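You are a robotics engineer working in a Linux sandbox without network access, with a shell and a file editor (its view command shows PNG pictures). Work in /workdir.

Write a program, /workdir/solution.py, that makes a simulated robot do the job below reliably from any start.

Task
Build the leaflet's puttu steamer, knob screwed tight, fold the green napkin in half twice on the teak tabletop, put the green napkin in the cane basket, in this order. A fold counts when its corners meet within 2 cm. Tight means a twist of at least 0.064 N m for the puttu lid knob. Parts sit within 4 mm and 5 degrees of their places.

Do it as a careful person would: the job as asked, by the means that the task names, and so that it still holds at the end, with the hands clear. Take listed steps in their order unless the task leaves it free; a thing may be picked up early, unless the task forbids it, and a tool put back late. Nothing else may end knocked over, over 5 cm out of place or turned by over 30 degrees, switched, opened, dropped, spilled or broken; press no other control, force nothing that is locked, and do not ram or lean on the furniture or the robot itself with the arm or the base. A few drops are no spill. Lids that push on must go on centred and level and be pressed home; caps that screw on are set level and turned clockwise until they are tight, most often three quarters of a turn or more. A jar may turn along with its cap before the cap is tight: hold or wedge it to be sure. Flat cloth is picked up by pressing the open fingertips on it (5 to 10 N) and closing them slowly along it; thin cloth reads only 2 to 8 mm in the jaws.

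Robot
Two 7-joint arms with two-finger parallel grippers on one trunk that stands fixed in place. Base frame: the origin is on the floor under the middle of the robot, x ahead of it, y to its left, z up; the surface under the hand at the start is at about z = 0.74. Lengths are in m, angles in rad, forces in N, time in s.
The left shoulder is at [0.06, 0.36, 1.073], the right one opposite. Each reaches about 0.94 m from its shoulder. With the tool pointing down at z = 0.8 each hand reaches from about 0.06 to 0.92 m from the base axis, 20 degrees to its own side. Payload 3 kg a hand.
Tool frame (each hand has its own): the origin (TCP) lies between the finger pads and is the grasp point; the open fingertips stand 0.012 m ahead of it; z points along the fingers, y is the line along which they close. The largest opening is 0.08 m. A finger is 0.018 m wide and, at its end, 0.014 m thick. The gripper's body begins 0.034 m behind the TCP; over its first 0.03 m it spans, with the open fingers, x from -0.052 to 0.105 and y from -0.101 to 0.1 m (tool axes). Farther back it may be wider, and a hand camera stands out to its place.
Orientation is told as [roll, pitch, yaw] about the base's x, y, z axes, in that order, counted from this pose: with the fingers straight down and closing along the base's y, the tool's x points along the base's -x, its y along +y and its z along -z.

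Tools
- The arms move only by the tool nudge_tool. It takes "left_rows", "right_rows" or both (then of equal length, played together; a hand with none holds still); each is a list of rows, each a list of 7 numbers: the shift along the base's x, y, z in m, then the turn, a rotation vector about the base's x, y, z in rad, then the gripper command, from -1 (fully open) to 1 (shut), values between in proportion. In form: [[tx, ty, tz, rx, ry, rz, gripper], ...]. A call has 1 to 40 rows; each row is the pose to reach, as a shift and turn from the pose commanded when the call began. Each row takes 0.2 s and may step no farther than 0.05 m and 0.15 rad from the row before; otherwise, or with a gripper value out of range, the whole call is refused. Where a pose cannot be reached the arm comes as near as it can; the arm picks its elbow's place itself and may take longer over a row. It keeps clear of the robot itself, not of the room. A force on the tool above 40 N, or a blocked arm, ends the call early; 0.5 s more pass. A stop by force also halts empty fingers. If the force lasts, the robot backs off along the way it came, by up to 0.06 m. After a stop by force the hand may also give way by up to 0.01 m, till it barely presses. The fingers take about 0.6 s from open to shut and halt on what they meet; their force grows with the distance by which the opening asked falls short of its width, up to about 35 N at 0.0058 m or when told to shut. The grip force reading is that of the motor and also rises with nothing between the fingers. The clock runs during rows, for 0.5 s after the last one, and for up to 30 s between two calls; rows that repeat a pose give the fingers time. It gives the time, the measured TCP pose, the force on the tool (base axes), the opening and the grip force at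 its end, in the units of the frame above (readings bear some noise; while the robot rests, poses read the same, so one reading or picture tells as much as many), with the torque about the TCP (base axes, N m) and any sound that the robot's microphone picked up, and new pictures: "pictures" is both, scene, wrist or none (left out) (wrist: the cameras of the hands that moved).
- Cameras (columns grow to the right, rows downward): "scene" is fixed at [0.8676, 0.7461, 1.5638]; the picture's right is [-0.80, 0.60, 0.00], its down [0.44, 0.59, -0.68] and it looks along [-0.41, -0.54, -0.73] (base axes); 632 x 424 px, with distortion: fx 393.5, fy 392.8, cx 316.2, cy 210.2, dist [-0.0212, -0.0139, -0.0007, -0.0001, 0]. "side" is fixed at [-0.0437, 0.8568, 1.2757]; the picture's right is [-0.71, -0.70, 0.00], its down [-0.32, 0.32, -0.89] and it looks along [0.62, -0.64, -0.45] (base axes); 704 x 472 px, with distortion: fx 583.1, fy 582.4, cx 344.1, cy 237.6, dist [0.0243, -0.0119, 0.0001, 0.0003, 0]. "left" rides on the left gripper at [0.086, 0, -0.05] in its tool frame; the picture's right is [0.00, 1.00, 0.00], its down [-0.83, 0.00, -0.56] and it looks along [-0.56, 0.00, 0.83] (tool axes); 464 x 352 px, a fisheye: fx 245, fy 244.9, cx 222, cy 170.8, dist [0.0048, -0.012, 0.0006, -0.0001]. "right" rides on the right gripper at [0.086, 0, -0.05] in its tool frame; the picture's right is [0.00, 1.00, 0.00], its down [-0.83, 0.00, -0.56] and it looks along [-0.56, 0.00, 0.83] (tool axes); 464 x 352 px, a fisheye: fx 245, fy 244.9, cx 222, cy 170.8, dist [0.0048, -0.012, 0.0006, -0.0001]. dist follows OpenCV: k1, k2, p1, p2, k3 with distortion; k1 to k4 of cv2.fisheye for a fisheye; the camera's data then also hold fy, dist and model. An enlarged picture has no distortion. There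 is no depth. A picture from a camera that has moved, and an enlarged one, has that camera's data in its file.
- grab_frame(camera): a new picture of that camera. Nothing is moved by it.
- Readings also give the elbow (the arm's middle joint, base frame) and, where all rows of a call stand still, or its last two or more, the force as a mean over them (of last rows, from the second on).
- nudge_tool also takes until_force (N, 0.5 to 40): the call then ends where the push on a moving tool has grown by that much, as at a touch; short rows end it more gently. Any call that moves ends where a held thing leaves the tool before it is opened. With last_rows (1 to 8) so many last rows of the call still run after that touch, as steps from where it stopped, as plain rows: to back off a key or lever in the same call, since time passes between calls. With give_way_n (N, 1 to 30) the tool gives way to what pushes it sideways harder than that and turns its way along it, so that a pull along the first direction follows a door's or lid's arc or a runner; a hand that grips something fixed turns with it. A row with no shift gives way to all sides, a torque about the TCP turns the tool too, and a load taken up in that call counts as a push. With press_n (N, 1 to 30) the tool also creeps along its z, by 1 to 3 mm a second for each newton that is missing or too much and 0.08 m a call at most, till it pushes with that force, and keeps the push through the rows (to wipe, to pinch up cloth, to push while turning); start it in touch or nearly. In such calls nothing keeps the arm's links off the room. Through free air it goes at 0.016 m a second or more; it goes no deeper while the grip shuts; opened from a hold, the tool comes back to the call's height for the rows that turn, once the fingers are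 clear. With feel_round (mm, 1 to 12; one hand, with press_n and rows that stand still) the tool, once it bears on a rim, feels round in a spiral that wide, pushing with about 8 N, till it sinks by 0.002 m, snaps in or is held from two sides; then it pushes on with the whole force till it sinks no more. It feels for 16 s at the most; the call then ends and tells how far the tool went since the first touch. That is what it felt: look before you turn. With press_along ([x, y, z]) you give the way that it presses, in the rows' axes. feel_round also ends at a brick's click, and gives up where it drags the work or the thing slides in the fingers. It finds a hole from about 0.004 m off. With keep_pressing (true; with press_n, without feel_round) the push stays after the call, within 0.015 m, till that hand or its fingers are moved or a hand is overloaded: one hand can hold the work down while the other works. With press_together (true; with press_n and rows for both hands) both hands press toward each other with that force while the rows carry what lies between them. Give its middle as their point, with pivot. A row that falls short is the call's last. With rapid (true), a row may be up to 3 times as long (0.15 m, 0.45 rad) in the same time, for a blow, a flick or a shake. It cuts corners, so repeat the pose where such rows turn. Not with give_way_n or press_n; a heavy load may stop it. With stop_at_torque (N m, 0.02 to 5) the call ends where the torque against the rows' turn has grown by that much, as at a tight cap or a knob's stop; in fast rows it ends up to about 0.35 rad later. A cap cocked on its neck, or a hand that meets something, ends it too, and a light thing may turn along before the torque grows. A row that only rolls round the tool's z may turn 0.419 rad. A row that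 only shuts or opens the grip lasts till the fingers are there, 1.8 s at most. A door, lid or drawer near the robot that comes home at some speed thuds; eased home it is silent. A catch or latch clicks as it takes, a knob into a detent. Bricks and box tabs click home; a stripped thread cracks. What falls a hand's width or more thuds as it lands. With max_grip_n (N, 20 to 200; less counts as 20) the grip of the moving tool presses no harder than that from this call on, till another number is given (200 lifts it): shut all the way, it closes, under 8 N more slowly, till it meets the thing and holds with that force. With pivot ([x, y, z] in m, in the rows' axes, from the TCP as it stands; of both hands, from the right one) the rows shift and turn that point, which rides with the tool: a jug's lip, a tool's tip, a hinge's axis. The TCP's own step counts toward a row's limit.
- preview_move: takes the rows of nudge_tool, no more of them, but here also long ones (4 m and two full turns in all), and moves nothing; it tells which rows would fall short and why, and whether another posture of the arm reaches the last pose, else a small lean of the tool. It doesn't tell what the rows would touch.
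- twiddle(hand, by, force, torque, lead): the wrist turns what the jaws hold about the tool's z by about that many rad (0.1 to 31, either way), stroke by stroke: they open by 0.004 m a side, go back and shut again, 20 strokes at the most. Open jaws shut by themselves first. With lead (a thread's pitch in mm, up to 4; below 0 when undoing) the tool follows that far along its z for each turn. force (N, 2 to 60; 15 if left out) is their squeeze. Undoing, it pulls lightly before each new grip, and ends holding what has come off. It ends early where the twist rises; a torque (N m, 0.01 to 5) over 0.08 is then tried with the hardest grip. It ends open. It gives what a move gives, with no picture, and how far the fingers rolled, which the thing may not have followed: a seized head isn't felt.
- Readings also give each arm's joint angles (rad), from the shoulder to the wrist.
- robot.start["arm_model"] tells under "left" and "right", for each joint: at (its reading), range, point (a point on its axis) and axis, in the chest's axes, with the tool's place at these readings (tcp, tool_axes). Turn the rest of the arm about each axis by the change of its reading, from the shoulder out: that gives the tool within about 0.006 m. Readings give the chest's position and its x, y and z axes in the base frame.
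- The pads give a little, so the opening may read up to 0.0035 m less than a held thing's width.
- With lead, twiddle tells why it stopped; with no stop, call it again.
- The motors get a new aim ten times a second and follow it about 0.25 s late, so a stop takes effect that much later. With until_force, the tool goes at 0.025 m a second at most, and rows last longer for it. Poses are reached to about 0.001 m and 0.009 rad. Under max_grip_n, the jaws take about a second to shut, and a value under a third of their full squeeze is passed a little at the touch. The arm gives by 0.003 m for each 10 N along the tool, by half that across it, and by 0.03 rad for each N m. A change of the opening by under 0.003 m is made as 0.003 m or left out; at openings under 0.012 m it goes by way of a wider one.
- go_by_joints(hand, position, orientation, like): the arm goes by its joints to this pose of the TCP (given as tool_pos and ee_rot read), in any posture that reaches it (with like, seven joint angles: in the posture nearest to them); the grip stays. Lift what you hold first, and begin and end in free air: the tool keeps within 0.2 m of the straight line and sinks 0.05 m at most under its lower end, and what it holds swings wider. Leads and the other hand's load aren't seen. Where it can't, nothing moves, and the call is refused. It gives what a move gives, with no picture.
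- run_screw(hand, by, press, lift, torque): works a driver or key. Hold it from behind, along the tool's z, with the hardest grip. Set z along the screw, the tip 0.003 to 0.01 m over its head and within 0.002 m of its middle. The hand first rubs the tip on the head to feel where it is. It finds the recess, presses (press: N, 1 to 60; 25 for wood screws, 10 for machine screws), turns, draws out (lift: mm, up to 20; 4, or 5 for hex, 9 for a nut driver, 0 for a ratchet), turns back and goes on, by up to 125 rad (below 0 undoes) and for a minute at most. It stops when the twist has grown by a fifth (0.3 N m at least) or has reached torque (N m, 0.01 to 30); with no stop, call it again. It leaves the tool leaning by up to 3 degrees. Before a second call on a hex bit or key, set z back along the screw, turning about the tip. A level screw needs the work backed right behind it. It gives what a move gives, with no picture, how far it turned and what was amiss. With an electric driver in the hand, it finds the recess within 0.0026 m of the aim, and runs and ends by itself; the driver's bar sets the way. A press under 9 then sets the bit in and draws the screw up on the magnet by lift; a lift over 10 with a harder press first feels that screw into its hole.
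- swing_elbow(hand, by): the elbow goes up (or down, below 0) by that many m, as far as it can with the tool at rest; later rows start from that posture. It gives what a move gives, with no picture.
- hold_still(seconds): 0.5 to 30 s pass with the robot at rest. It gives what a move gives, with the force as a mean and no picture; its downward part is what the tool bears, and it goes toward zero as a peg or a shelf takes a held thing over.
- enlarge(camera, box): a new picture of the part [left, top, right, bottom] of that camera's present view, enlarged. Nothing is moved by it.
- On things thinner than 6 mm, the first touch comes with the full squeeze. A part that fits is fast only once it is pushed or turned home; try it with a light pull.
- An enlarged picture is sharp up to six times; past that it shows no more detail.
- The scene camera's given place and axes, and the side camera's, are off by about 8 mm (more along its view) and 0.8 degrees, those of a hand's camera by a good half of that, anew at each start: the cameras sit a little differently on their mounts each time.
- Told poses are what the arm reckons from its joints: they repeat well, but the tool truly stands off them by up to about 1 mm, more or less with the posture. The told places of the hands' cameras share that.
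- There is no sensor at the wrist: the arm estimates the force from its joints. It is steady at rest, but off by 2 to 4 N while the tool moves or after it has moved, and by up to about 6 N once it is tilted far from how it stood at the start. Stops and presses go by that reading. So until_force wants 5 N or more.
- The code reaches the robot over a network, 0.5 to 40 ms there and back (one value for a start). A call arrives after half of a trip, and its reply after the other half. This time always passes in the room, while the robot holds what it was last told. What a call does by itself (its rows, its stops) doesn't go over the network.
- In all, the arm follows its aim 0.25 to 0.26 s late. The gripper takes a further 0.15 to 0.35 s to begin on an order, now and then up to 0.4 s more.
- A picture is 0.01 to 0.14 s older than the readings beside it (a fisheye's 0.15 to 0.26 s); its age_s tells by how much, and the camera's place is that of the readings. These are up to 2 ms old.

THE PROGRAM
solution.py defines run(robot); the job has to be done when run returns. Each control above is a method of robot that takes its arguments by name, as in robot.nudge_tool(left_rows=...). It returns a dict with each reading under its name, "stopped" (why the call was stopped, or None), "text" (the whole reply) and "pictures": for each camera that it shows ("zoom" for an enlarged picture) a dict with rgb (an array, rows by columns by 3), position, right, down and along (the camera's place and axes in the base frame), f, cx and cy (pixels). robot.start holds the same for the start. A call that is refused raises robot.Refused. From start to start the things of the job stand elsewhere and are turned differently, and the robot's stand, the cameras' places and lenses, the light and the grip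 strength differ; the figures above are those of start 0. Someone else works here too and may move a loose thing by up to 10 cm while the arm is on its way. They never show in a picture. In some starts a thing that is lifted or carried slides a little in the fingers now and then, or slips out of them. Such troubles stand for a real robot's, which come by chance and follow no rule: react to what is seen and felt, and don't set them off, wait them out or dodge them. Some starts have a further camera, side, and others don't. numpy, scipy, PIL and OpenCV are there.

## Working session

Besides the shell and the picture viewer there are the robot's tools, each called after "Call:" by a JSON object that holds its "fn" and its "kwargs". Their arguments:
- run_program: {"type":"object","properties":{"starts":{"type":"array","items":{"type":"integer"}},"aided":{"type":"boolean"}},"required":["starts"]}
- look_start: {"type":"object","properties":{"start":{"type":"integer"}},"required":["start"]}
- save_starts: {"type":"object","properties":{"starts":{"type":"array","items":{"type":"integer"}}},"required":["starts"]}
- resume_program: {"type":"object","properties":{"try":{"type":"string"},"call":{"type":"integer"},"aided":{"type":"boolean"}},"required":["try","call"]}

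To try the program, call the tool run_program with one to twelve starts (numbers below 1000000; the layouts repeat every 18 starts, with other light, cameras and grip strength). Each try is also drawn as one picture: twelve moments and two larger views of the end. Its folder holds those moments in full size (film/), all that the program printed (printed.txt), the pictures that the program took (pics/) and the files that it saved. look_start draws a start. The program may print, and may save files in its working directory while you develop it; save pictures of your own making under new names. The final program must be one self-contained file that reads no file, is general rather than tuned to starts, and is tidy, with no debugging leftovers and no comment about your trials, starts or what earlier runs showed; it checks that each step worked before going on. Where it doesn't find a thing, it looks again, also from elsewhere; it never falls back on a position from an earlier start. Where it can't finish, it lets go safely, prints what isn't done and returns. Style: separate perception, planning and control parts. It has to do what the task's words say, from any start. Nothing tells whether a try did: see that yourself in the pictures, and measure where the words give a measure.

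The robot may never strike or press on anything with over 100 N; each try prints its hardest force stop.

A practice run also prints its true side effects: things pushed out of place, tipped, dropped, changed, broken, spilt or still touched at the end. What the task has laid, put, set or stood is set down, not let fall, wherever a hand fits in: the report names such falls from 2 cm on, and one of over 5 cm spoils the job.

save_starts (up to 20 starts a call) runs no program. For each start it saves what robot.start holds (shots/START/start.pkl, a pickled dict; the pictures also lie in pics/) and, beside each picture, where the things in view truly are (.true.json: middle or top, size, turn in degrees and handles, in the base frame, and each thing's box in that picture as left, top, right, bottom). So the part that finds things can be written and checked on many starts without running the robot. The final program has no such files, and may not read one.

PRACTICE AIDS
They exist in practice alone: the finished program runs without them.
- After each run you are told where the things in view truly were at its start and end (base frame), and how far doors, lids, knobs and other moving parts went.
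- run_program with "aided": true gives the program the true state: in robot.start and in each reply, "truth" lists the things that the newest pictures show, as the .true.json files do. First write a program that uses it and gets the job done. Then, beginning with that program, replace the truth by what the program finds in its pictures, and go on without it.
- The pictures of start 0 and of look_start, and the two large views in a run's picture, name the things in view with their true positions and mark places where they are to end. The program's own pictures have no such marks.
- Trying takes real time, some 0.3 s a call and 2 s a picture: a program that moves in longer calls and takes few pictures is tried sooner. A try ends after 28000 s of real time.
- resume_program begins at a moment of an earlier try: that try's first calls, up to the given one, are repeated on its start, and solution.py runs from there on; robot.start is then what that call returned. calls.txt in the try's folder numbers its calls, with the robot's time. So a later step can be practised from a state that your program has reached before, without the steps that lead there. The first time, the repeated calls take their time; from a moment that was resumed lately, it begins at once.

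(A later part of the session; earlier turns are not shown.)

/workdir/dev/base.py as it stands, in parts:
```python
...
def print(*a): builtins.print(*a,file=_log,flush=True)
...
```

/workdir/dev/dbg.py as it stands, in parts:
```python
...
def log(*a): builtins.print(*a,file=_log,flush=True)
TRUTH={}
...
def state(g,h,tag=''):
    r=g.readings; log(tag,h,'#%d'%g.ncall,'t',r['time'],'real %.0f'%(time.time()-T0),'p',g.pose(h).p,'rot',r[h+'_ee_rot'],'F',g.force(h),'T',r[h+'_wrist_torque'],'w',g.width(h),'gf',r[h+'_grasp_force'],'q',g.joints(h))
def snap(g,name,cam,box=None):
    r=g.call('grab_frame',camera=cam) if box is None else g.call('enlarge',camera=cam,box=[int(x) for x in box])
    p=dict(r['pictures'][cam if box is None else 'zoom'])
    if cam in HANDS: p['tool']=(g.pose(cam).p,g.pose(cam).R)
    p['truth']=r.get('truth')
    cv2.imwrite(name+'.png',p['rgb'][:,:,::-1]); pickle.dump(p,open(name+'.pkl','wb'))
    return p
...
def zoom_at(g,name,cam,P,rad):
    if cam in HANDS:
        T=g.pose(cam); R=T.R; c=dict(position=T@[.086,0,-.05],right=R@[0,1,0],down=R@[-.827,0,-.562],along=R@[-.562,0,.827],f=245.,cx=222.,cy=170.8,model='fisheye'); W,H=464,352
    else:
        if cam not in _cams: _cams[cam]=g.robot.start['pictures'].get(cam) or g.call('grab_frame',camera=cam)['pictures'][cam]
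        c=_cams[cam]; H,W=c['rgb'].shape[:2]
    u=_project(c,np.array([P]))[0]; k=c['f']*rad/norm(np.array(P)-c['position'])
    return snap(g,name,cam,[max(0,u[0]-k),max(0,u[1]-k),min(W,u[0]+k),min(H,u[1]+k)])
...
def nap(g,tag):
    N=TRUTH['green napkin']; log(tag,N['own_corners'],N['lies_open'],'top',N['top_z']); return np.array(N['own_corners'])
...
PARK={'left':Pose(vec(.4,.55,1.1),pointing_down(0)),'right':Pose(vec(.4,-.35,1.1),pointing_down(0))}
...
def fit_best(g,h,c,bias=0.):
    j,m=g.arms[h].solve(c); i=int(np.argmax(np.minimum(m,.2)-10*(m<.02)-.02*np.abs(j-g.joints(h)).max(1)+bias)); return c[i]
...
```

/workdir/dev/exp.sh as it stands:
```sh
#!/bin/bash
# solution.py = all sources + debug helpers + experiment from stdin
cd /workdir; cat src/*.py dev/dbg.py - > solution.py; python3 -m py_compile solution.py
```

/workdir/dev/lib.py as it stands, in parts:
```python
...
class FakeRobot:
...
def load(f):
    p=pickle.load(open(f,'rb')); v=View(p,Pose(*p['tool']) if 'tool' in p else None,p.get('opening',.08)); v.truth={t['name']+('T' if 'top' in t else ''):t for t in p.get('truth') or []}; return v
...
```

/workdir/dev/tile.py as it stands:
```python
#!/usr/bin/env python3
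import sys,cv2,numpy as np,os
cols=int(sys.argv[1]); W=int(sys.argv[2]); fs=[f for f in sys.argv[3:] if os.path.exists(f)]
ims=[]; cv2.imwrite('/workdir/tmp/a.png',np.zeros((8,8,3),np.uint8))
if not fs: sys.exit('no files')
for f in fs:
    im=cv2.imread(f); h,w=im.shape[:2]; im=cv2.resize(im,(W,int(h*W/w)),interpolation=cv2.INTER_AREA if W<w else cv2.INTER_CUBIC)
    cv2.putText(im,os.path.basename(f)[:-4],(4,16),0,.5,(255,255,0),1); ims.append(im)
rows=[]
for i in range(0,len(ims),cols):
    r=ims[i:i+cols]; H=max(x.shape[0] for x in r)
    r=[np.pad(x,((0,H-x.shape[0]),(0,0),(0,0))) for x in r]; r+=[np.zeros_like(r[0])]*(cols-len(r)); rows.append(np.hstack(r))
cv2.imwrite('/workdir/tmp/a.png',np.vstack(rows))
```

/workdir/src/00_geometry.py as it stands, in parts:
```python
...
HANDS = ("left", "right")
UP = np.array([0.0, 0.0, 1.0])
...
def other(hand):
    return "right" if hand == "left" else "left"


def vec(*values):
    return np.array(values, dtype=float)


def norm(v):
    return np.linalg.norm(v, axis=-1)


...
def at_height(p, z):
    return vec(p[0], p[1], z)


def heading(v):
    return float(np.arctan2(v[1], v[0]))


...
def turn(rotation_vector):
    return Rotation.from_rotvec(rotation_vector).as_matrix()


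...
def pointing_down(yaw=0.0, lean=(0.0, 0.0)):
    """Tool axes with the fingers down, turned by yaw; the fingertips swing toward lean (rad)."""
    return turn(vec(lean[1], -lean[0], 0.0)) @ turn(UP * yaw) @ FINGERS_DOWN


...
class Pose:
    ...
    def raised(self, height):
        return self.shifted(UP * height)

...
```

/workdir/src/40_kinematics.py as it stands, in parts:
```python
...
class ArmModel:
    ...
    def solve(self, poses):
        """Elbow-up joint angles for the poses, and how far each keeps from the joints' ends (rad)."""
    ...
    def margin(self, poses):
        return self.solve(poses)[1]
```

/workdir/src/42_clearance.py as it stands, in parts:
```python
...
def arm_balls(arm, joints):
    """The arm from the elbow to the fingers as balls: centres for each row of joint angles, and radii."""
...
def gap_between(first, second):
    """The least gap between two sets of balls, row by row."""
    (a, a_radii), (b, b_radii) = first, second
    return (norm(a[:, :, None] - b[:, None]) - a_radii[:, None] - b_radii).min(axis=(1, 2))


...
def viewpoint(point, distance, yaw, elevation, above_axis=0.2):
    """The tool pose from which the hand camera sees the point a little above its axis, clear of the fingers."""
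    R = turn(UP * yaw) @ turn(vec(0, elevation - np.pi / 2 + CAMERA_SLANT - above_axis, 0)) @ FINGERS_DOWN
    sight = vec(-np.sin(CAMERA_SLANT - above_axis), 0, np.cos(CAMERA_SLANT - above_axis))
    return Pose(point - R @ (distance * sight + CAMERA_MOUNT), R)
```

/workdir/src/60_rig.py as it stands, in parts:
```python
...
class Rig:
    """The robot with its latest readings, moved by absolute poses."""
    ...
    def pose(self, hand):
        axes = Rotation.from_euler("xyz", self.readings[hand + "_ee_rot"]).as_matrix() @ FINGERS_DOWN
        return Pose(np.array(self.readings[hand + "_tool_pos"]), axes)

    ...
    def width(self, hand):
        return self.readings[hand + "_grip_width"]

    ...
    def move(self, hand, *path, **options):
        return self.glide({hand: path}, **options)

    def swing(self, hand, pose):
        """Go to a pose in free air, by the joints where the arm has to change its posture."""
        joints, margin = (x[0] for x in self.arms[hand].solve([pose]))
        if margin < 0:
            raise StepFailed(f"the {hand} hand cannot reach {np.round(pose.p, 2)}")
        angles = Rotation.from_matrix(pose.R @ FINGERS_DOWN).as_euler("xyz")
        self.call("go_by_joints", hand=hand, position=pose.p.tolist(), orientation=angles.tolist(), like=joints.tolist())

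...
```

View /workdir/tmp/a.png

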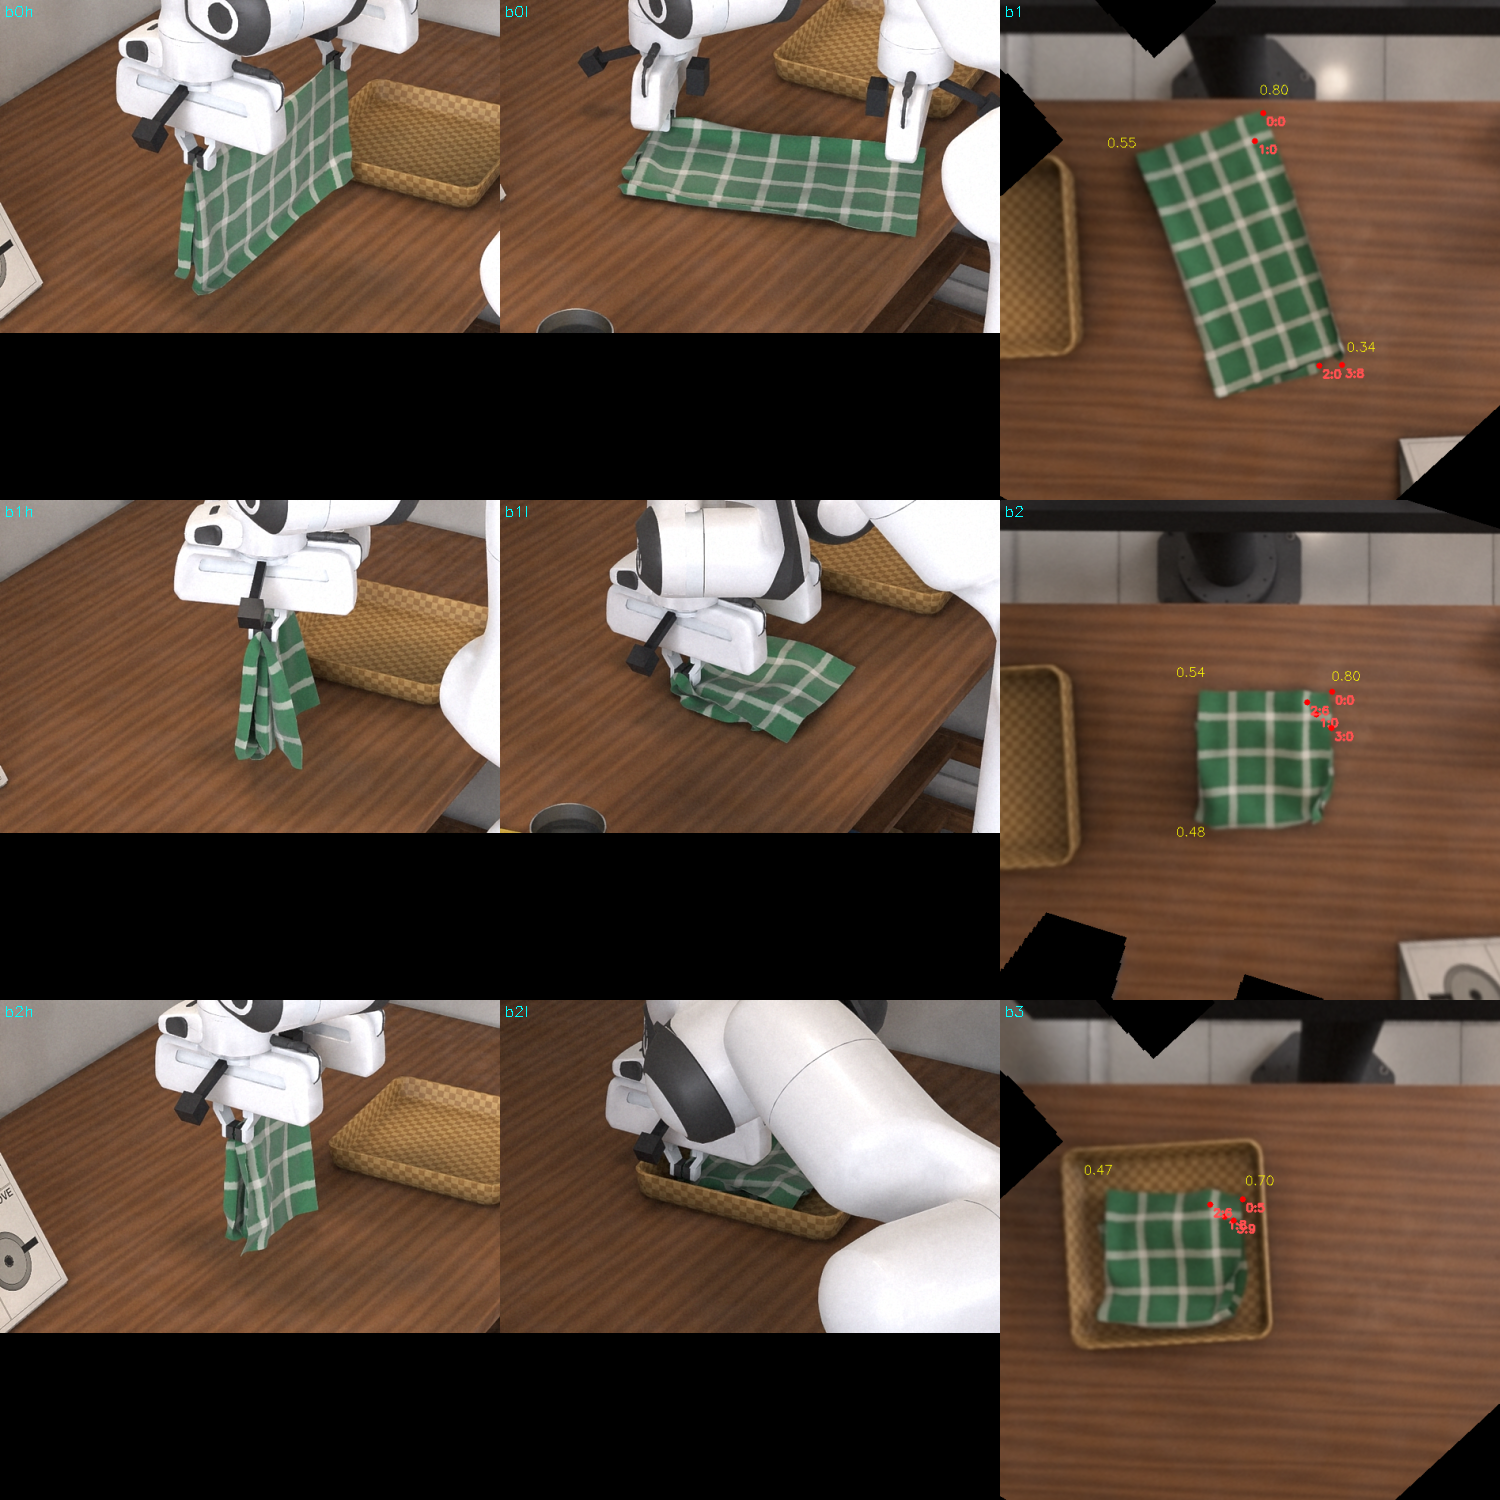

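```bash
cd /workdir && cp tmp/e.py tmp/e_fold.py
python3 - <<'E'
import pickle,re
for x,y,a,t in pickle.load(open('runs/025_start16/prev.pkl','rb')):
    m=re.findall(r'row (\d+)',t); print(x,y,a,'ok' if not m else 'first bad sep %.2f'%(.38-.02*(int(min(map(int,m)))-2)), t[:110].replace('\n',' ') if a in(0,1.57) else '')
E
cat > tmp/e.py <<'E'
@guarded
def run(g):
    c=nap(g,'s'); g.swing('right',PARK['right'])
    for i in (1,2,3):
        P=at_height(c[i],.745); out=heading(P-c.mean(0))
        for k,(dy,el) in enumerate(((0,1.45),(-.8,.75),(.8,.75))):
            cand=[viewpoint(P,.17,out+dy+f+e,el) for f in ((0,) if k else (0,1,2,3,4,5)) for e in (0,-.3,.3)]
            for h in HANDS:
                if g.arms[h].margin(cand).max()>.03 and g.arms[h].margin([q.raised(.1) for q in cand]).max()>0: break
            try:
                q=fit_best(g,h,cand)
                if norm(g.pose(other(h)).p-PARK[other(h)].p)>.05: g.move(other(h),g.pose(other(h)).raised(.1)); g.swing(other(h),PARK[other(h)])
                if g.pose(h).p[2]<.95: g.move(h,g.pose(h).raised(.1))
                g.swing(h,q.raised(.08)); g.move(h,q); zoom_at(g,'c%d%d'%(i,k),h,P,.05)
            except StepFailed as e: log(i,k,e)
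E
dev/exp.sh < tmp/e.py
```

```text
0.35 0.08 -1.57 ok 
0.35 0.08 -1.2 ok 
0.35 0.08 -0.8 ok 
0.35 0.08 -0.5 ok 
0.35 0.08 -0.25 ok 
0.35 0.08 0 ok every row is in reach
0.35 0.08 0.25 ok 
0.35 0.08 0.5 first bad sep 0.38 
0.35 0.08 0.8 first bad sep 0.40 
0.35 0.08 1.2 first bad sep 0.40 
0.35 0.08 1.57 first bad sep 0.40 left hand would fall short: row 1, 2, 11, 12 (row 1: joint 2, 4 at its end (1 is at the shoulder); short by 0.
0.5 0.08 -1.57 ok 
0.5 0.08 -1.2 ok 
0.5 0.08 -0.8 ok 
0.5 0.08 -0.5 ok 
0.5 0.08 -0.25 ok 
0.5 0.08 0 ok every row is in reach
0.5 0.08 0.25 ok 
0.5 0.08 0.5 ok 
0.5 0.08 0.8 ok 
0.5 0.08 1.2 ok 
0.5 0.08 1.57 ok every row is in reach
0.62 0.08 -1.57 ok 
0.62 0.08 -1.2 first bad sep 0.16 
0.62 0.08 -0.8 ok 
0.62 0.08 -0.5 ok 
0.62 0.08 -0.25 ok 
0.62 0.08 0 ok every row is in reach
0.62 0.08 0.25 ok 
0.62 0.08 0.5 ok 
0.62 0.08 0.8 ok 
0.62 0.08 1.2 first bad sep 0.38 
0.62 0.08 1.57 first bad sep 0.38 right hand would fall short: row 2, 3, 4, 5, 6, 7, 8, 9, 10 (row 2: the arm is stretched; short by 0.093 m and
0.5 -0.25 -1.57 first bad sep 0.38 
0.5 -0.25 -1.2 first bad sep 0.38 
0.5 -0.25 -0.8 ok 
0.5 -0.25 -0.5 ok 
0.5 -0.25 -0.25 ok 
0.5 -0.25 0 ok every row is in reach
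0.5 -0.25 0.25 first bad sep 0.16 
0.5 -0.25 0.5 ok 
0.5 -0.25 0.8 ok 
0.5 -0.25 1.2 first bad sep 0.24 
0.5 -0.25 1.57 ok every row is in reach
```

Call:
{"fn": "resume_program", "kwargs": {"try": "022_start16", "call": 87, "aided": true}}

```text
start 16: the program ran to its end; ended at 266 s after 38 calls; force stops 0; side effects: none; picture: runs/026_start16/film.png
truly, at the start (base frame, m): puttu pot middle [0.469, 0.363, 0.799], turned 178.0 degrees; steam nozzle middle [0.337, 0.349, 0.772], turned -133.0 degrees; sieve disc middle [0.649, 0.443, 0.764], turned 110.0 degrees; puttu cup lid middle [0.576, 0.571, 0.77], turned 149.0 degrees; puttu cup middle [0.404, 0.566, 0.781], turned -74.0 degrees; puttu lid knob middle [0.32, 0.468, 0.759], turned -145.0 degrees; green napkin middle [0.502, 0.124, 0.765], its own corners [[0.527, 0.111, 0.741], [0.502, 0.224, 0.741], [0.442, 0.183, 0.774], [0.534, -0.045, 0.743]], 21% lying open; teak tabletop top [0.685, 0.103, 0.74], turned -90.0 degrees; cane basket top [0.502, -0.266, 0.745], turned -87.0 degrees; yellow prep board middle [0.489, 0.456, 0.745], turned -87.0 degrees; puttu steamer leaflet middle [0.822, 0.495, 0.873], turned -87.0 degrees; cane basket middle [0.502, -0.266, 0.757], turned -87.0 degrees
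truly, at the end (base frame, m): puttu pot middle [0.439, 0.555, 0.799], turned -162.0 degrees; steam nozzle middle [0.337, 0.463, 0.772], turned -121.0 degrees; sieve disc middle [0.623, 0.619, 0.764], turned 123.0 degrees; puttu cup lid middle [0.525, 0.729, 0.77], turned 162.0 degrees; puttu cup middle [0.365, 0.722, 0.794], turned -46.0 degrees; puttu lid knob middle [0.296, 0.575, 0.759], turned -132.0 degrees; green napkin middle [0.527, 0.082, 0.742], its own corners [[0.356, -0.096, 0.741], [0.695, -0.071, 0.747], [0.691, 0.24, 0.747], [0.369, 0.249, 0.748]], 88% lying open; teak tabletop top [0.685, 0.103, 0.74], turned -90.0 degrees; cane basket top [0.502, -0.266, 0.745], turned -87.0 degrees; yellow prep board middle [0.464, 0.599, 0.745], turned -75.0 degrees; cane basket middle [0.502, -0.266, 0.757], turned -87.0 degrees
```

```bash
cd /workdir && cut -c1-300 runs/026_start16/log.txt | grep -v "^  File\|^    \|Traceback"; dev/tile.py 3 460 runs/026_start16/c*.png
```

```text
s [[0.356, -0.096, 0.741], [0.695, -0.071, 0.747], [0.691, 0.24, 0.747], [0.369, 0.249, 0.748]] 0.88 top 0.756
end real 48
```

View /workdir/tmp/a.png

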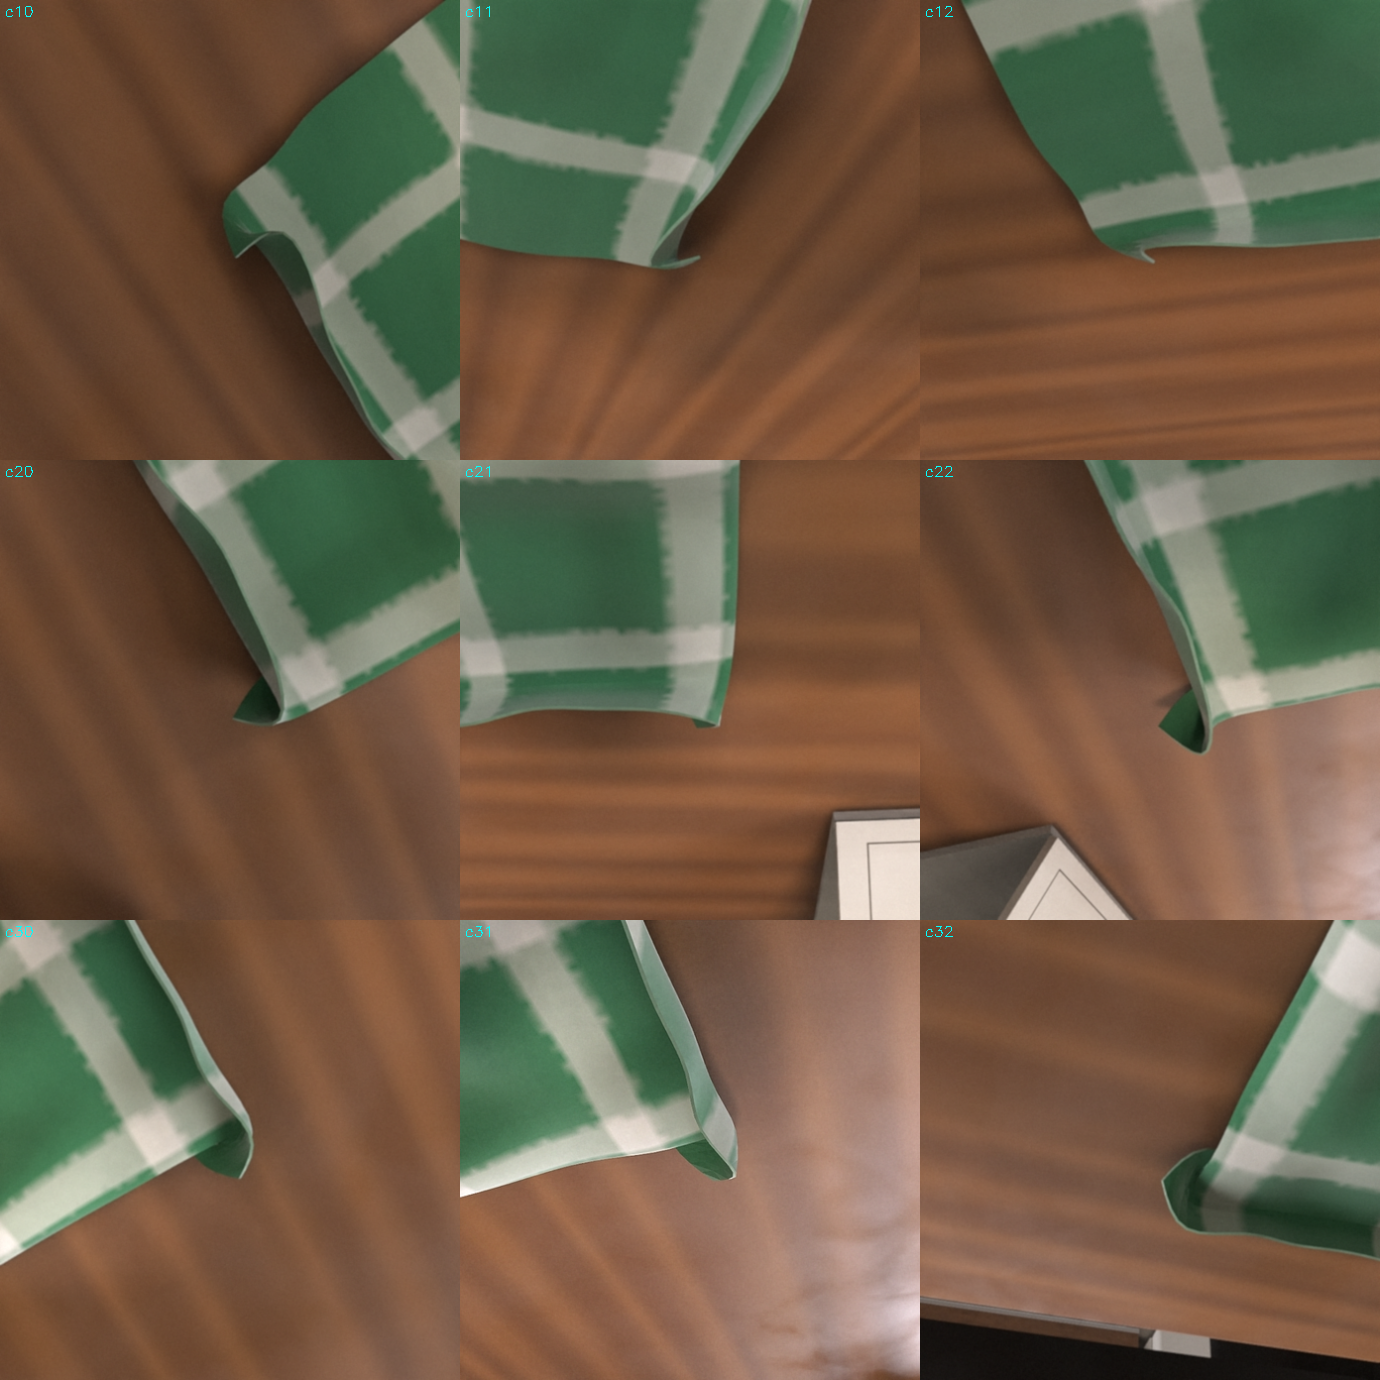

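```bash
cd /workdir
cat > dev/t_lay.py <<'E'
exec(open('/workdir/dev/lib.py').read())
def truth(s):
    T={}
    for f in glob.glob(f'/workdir/shots/{s}/**/*.true.json',recursive=True):
        d=json.load(open(f))
        for t in (d if isinstance(d,list) else d.get('things',d.get('truth'))): T[t['name']+('T' if 'top' in t else '')]=t
    return T
if __name__=='__main__':
  for s in range(18):
    T=truth(s); X0=T['teak tabletopT']['top'][0]-.39; o='%2d X0 %.3f tab y %.2f'%(s,X0,T['teak tabletopT']['top'][1])
    for n,k in (('cane basketT','top'),('yellow prep board','centre'),('puttu steamer leaflet','centre')):
        t=T.get(n); o+=' | '+('%s dx %.3f y %.3f yaw %4.0f'%(n.split()[-1][:6],t[k][0]-X0,t[k][1],(t['yaw']+45)%90-45) if t else '-')
    print(o)
  print(T['puttu steamer leaflet'] if 'puttu steamer leaflet' in T else '', truth(16)['yellow prep board'])
  g=Rig(FakeRobot(16))
  HOLD={'left':pointing_down(-np.pi/2),'right':pointing_down(np.pi/2)}
  def pair(mid,s,ang=0.):
    T=turn(UP*ang); return {h:Pose(np.array(mid)+T@vec(0,k*s/2,0),T@HOLD[h]) for h,k in (('left',1),('right',-1))}
  for name,m,s,a in [('blocked',(.483,.075,.95),.32,1.57),('ok',(.516,-.01,.76),.303,1.5),('ok',(.516,-.01,1.06),.288,1.5),('ok',(.505,.06,.76),.132,.35),('ok',(.505,.06,.95),.132,.35),('ok',(.37,.08,.95),.132,0),('ok',(.457,.19,.95),.3,-1.25),('ok',(.52,0,.76),.3,-1.25),('ok',(.51,.215,.76),.285,-1.55),('ok',(.51,.215,1.06),.27,-1.55),('ok',(.58,-.266,.76),.145,0)]:
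    P=pair(m,s,a); B=[arm_balls(g.arms[h],g.arms[h].solve([P[h]])[0]) for h in HANDS]
    D=norm(B[0][0][0][:,None]-B[1][0][0][None])-B[0][1][:,None]-B[1][1]
    print(name,m,s,a,gap_between(*B),np.unravel_index(D.argmin(),D.shape),[g.arms[h].margin([P[h]]) for h in HANDS])
E
python3 dev/t_lay.py
```

```text
 0 X0 0.295 tab y 0.00 | basket dx 0.190 y -0.307 yaw   -7 | board dx 0.202 y 0.361 yaw    2 | leafle dx 0.550 y 0.402 yaw   15
 1 X0 0.345 tab y 0.20 | basket dx 0.166 y -0.165 yaw   13 | board dx 0.199 y 0.537 yaw   -1 | -
 2 X0 0.345 tab y 0.05 | basket dx 0.206 y -0.253 yaw  -11 | board dx 0.199 y 0.392 yaw   -3 | -
 3 X0 0.295 tab y 0.05 | basket dx 0.235 y -0.283 yaw    7 | board dx 0.186 y 0.402 yaw    1 | -
 4 X0 0.245 tab y 0.10 | basket dx 0.172 y -0.270 yaw   13 | board dx 0.190 y 0.437 yaw    1 | leafle dx 0.540 y 0.503 yaw   -7
 5 X0 0.395 tab y 0.15 | basket dx 0.256 y -0.132 yaw  -17 | board dx 0.185 y 0.518 yaw    1 | -
 6 X0 0.295 tab y 0.00 | basket dx 0.187 y -0.298 yaw    4 | board dx 0.189 y 0.350 yaw   -4 | -
 7 X0 0.345 tab y 0.20 | basket dx 0.177 y -0.086 yaw   10 | board dx 0.191 y 0.563 yaw    2 | -
 8 X0 0.345 tab y 0.15 | basket dx 0.174 y -0.169 yaw    4 | - | -
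 9 X0 0.345 tab y 0.10 | basket dx 0.187 y -0.240 yaw    2 | board dx 0.201 y 0.455 yaw    4 | -
10 X0 0.295 tab y 0.20 | basket dx 0.149 y -0.136 yaw   -8 | board dx 0.200 y 0.568 yaw    1 | -
11 X0 0.345 tab y 0.15 | basket dx 0.208 y -0.131 yaw    1 | board dx 0.193 y 0.482 yaw   -2 | -
12 X0 0.245 tab y 0.05 | basket dx 0.186 y -0.327 yaw    0 | board dx 0.200 y 0.402 yaw    0 | leafle dx 0.560 y 0.445 yaw    9
13 X0 0.295 tab y 0.10 | basket dx 0.174 y -0.217 yaw  -13 | board dx 0.201 y 0.441 yaw    2 | -
14 X0 0.345 tab y 0.20 | basket dx 0.246 y -0.153 yaw    1 | board dx 0.192 y 0.563 yaw   -2 | -
15 X0 0.245 tab y 0.15 | basket dx 0.196 y -0.157 yaw   32 | board dx 0.200 y 0.507 yaw   10 | -
16 X0 0.295 tab y 0.10 | basket dx 0.207 y -0.266 yaw    3 | board dx 0.194 y 0.456 yaw    3 | leafle dx 0.527 y 0.495 yaw    3
17 X0 0.245 tab y 0.15 | basket dx 0.170 y -0.217 yaw    1 | board dx 0.200 y 0.502 yaw    0 | leafle dx 0.512 y 0.585 yaw    3
{'name': 'puttu steamer leaflet', 'centre': [0.757, 0.585, 0.873], 'size': [0.42, 0.193, 0.265], 'yaw': -87.0, 'tilt': 0, 'foot_top_z': [0.74, 1.005], 'box': [166, 190, 383, 346]} {'name': 'yellow prep board', 'centre': [0.489, 0.456, 0.745], 'size': [0.26, 0.34, 0.01], 'yaw': -87.0, 'tilt': 0, 'foot_top_z': [0.74, 0.75], 'box': [109, -35, 320, 162]}
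blocked (0.483, 0.075, 0.95) 0.32 1.57 [0.0639] (np.int64(6), np.int64(1)) [array([0.3053]), array([0.4199])]
ok (0.516, -0.01, 0.76) 0.303 1.5 [0.0582] (np.int64(6), np.int64(1)) [array([0.5866]), array([0.5019])]
ok (0.516, -0.01, 1.06) 0.288 1.5 [0.0351] (np.int64(6), np.int64(1)) [array([0.7131]), array([0.4595])]
ok (0.505, 0.06, 0.76) 0.132 0.35 [0.021] (np.int64(4), np.int64(5)) [array([0.6313]), array([0.7416])]
ok (0.505, 0.06, 0.95) 0.132 0.35 [0.021] (np.int64(4), np.int64(5)) [array([0.6138]), array([0.7497])]
ok (0.37, 0.08, 0.95) 0.132 0 [0.022] (np.int64(7), np.int64(7)) [array([0.272]), array([0.6169])]
ok (0.457, 0.19, 0.95) 0.3 -1.25 [0.042] (np.int64(1), np.int64(6)) [array([0.8173]), array([0.7981])]
ok (0.52, 0, 0.76) 0.3 -1.25 [0.0896] (np.int64(4), np.int64(7)) [array([0.5454]), array([0.5047])]
ok (0.51, 0.215, 0.76) 0.285 -1.55 [0.0187] (np.int64(1), np.int64(6)) [array([0.7009]), array([0.6147])]
ok (0.51, 0.215, 1.06) 0.27 -1.55 [-0.0565] (np.int64(1), np.int64(6)) [array([0.6638]), array([0.5518])]
ok (0.58, -0.266, 0.76) 0.145 0 [0.0048] (np.int64(4), np.int64(5)) [array([0.2934]), array([0.7521])]
```

```bash
cd /workdir
cat > tmp/e.py <<'E'
def keep(g,name,p,h):
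    p['opening']=g.width(h); p['truth']=list(TRUTH.values()); pickle.dump(p,open(name+'.pkl','wb'))
@guarded
def run(g):
    L='left'; g.swing('right',PARK['right'])
    C=vec(.52,.2,.74); g.swing(L,viewpoint(C,.58,np.pi,1.5,0.1)); keep(g,'over',snap(g,'over',L),L); state(g,L)
    keep(g,'overz',snap(g,'overz',L,[40,0,424,300]),L)
    B=np.array(TRUTH['yellow prep board']['centre'])
    for i,y in enumerate((-np.pi,-1.2,.9)):
        c=[viewpoint(B+UP*.02,.40,y+e,el) for el in (1.15,1.3,1.0,1.45) for e in (0,-.3,.3)]
        m=g.arms[L].margin(c); k=int(np.argmax(np.minimum(m,.1)-.001*np.arange(len(c))-np.array([(q@[.086,0,-.2])[0]>B[0]+.2 for q in c]))); log(i,k,m[k])
        g.swing(L,c[k]); keep(g,'s%d'%i,zoom_at(g,'s%d'%i,L,B+UP*.02,.26),L)
E
dev/exp.sh < tmp/e.py; python3 - <<'E'
exec(open('/workdir/dev/lib.py').read())
g=Rig(FakeRobot(0)); q=viewpoint(vec(.52,.2,.74),.58,np.pi,1.5,.1); print(q,g.arms['left'].solve([q]))
E
```

```text
Pose(p=array([0.5034, 0.2   , 1.2375]), R=array([[ 0.9106, -0.    ,  0.4133],
       [-0.    , -1.    , -0.    ],
       [ 0.4133,  0.    , -0.9106]])) (array([[ 0.3974, -0.5096, -0.    ,  2.2804, -0.1932,  0.9828, -2.6687]]), array([0.7565]))
```

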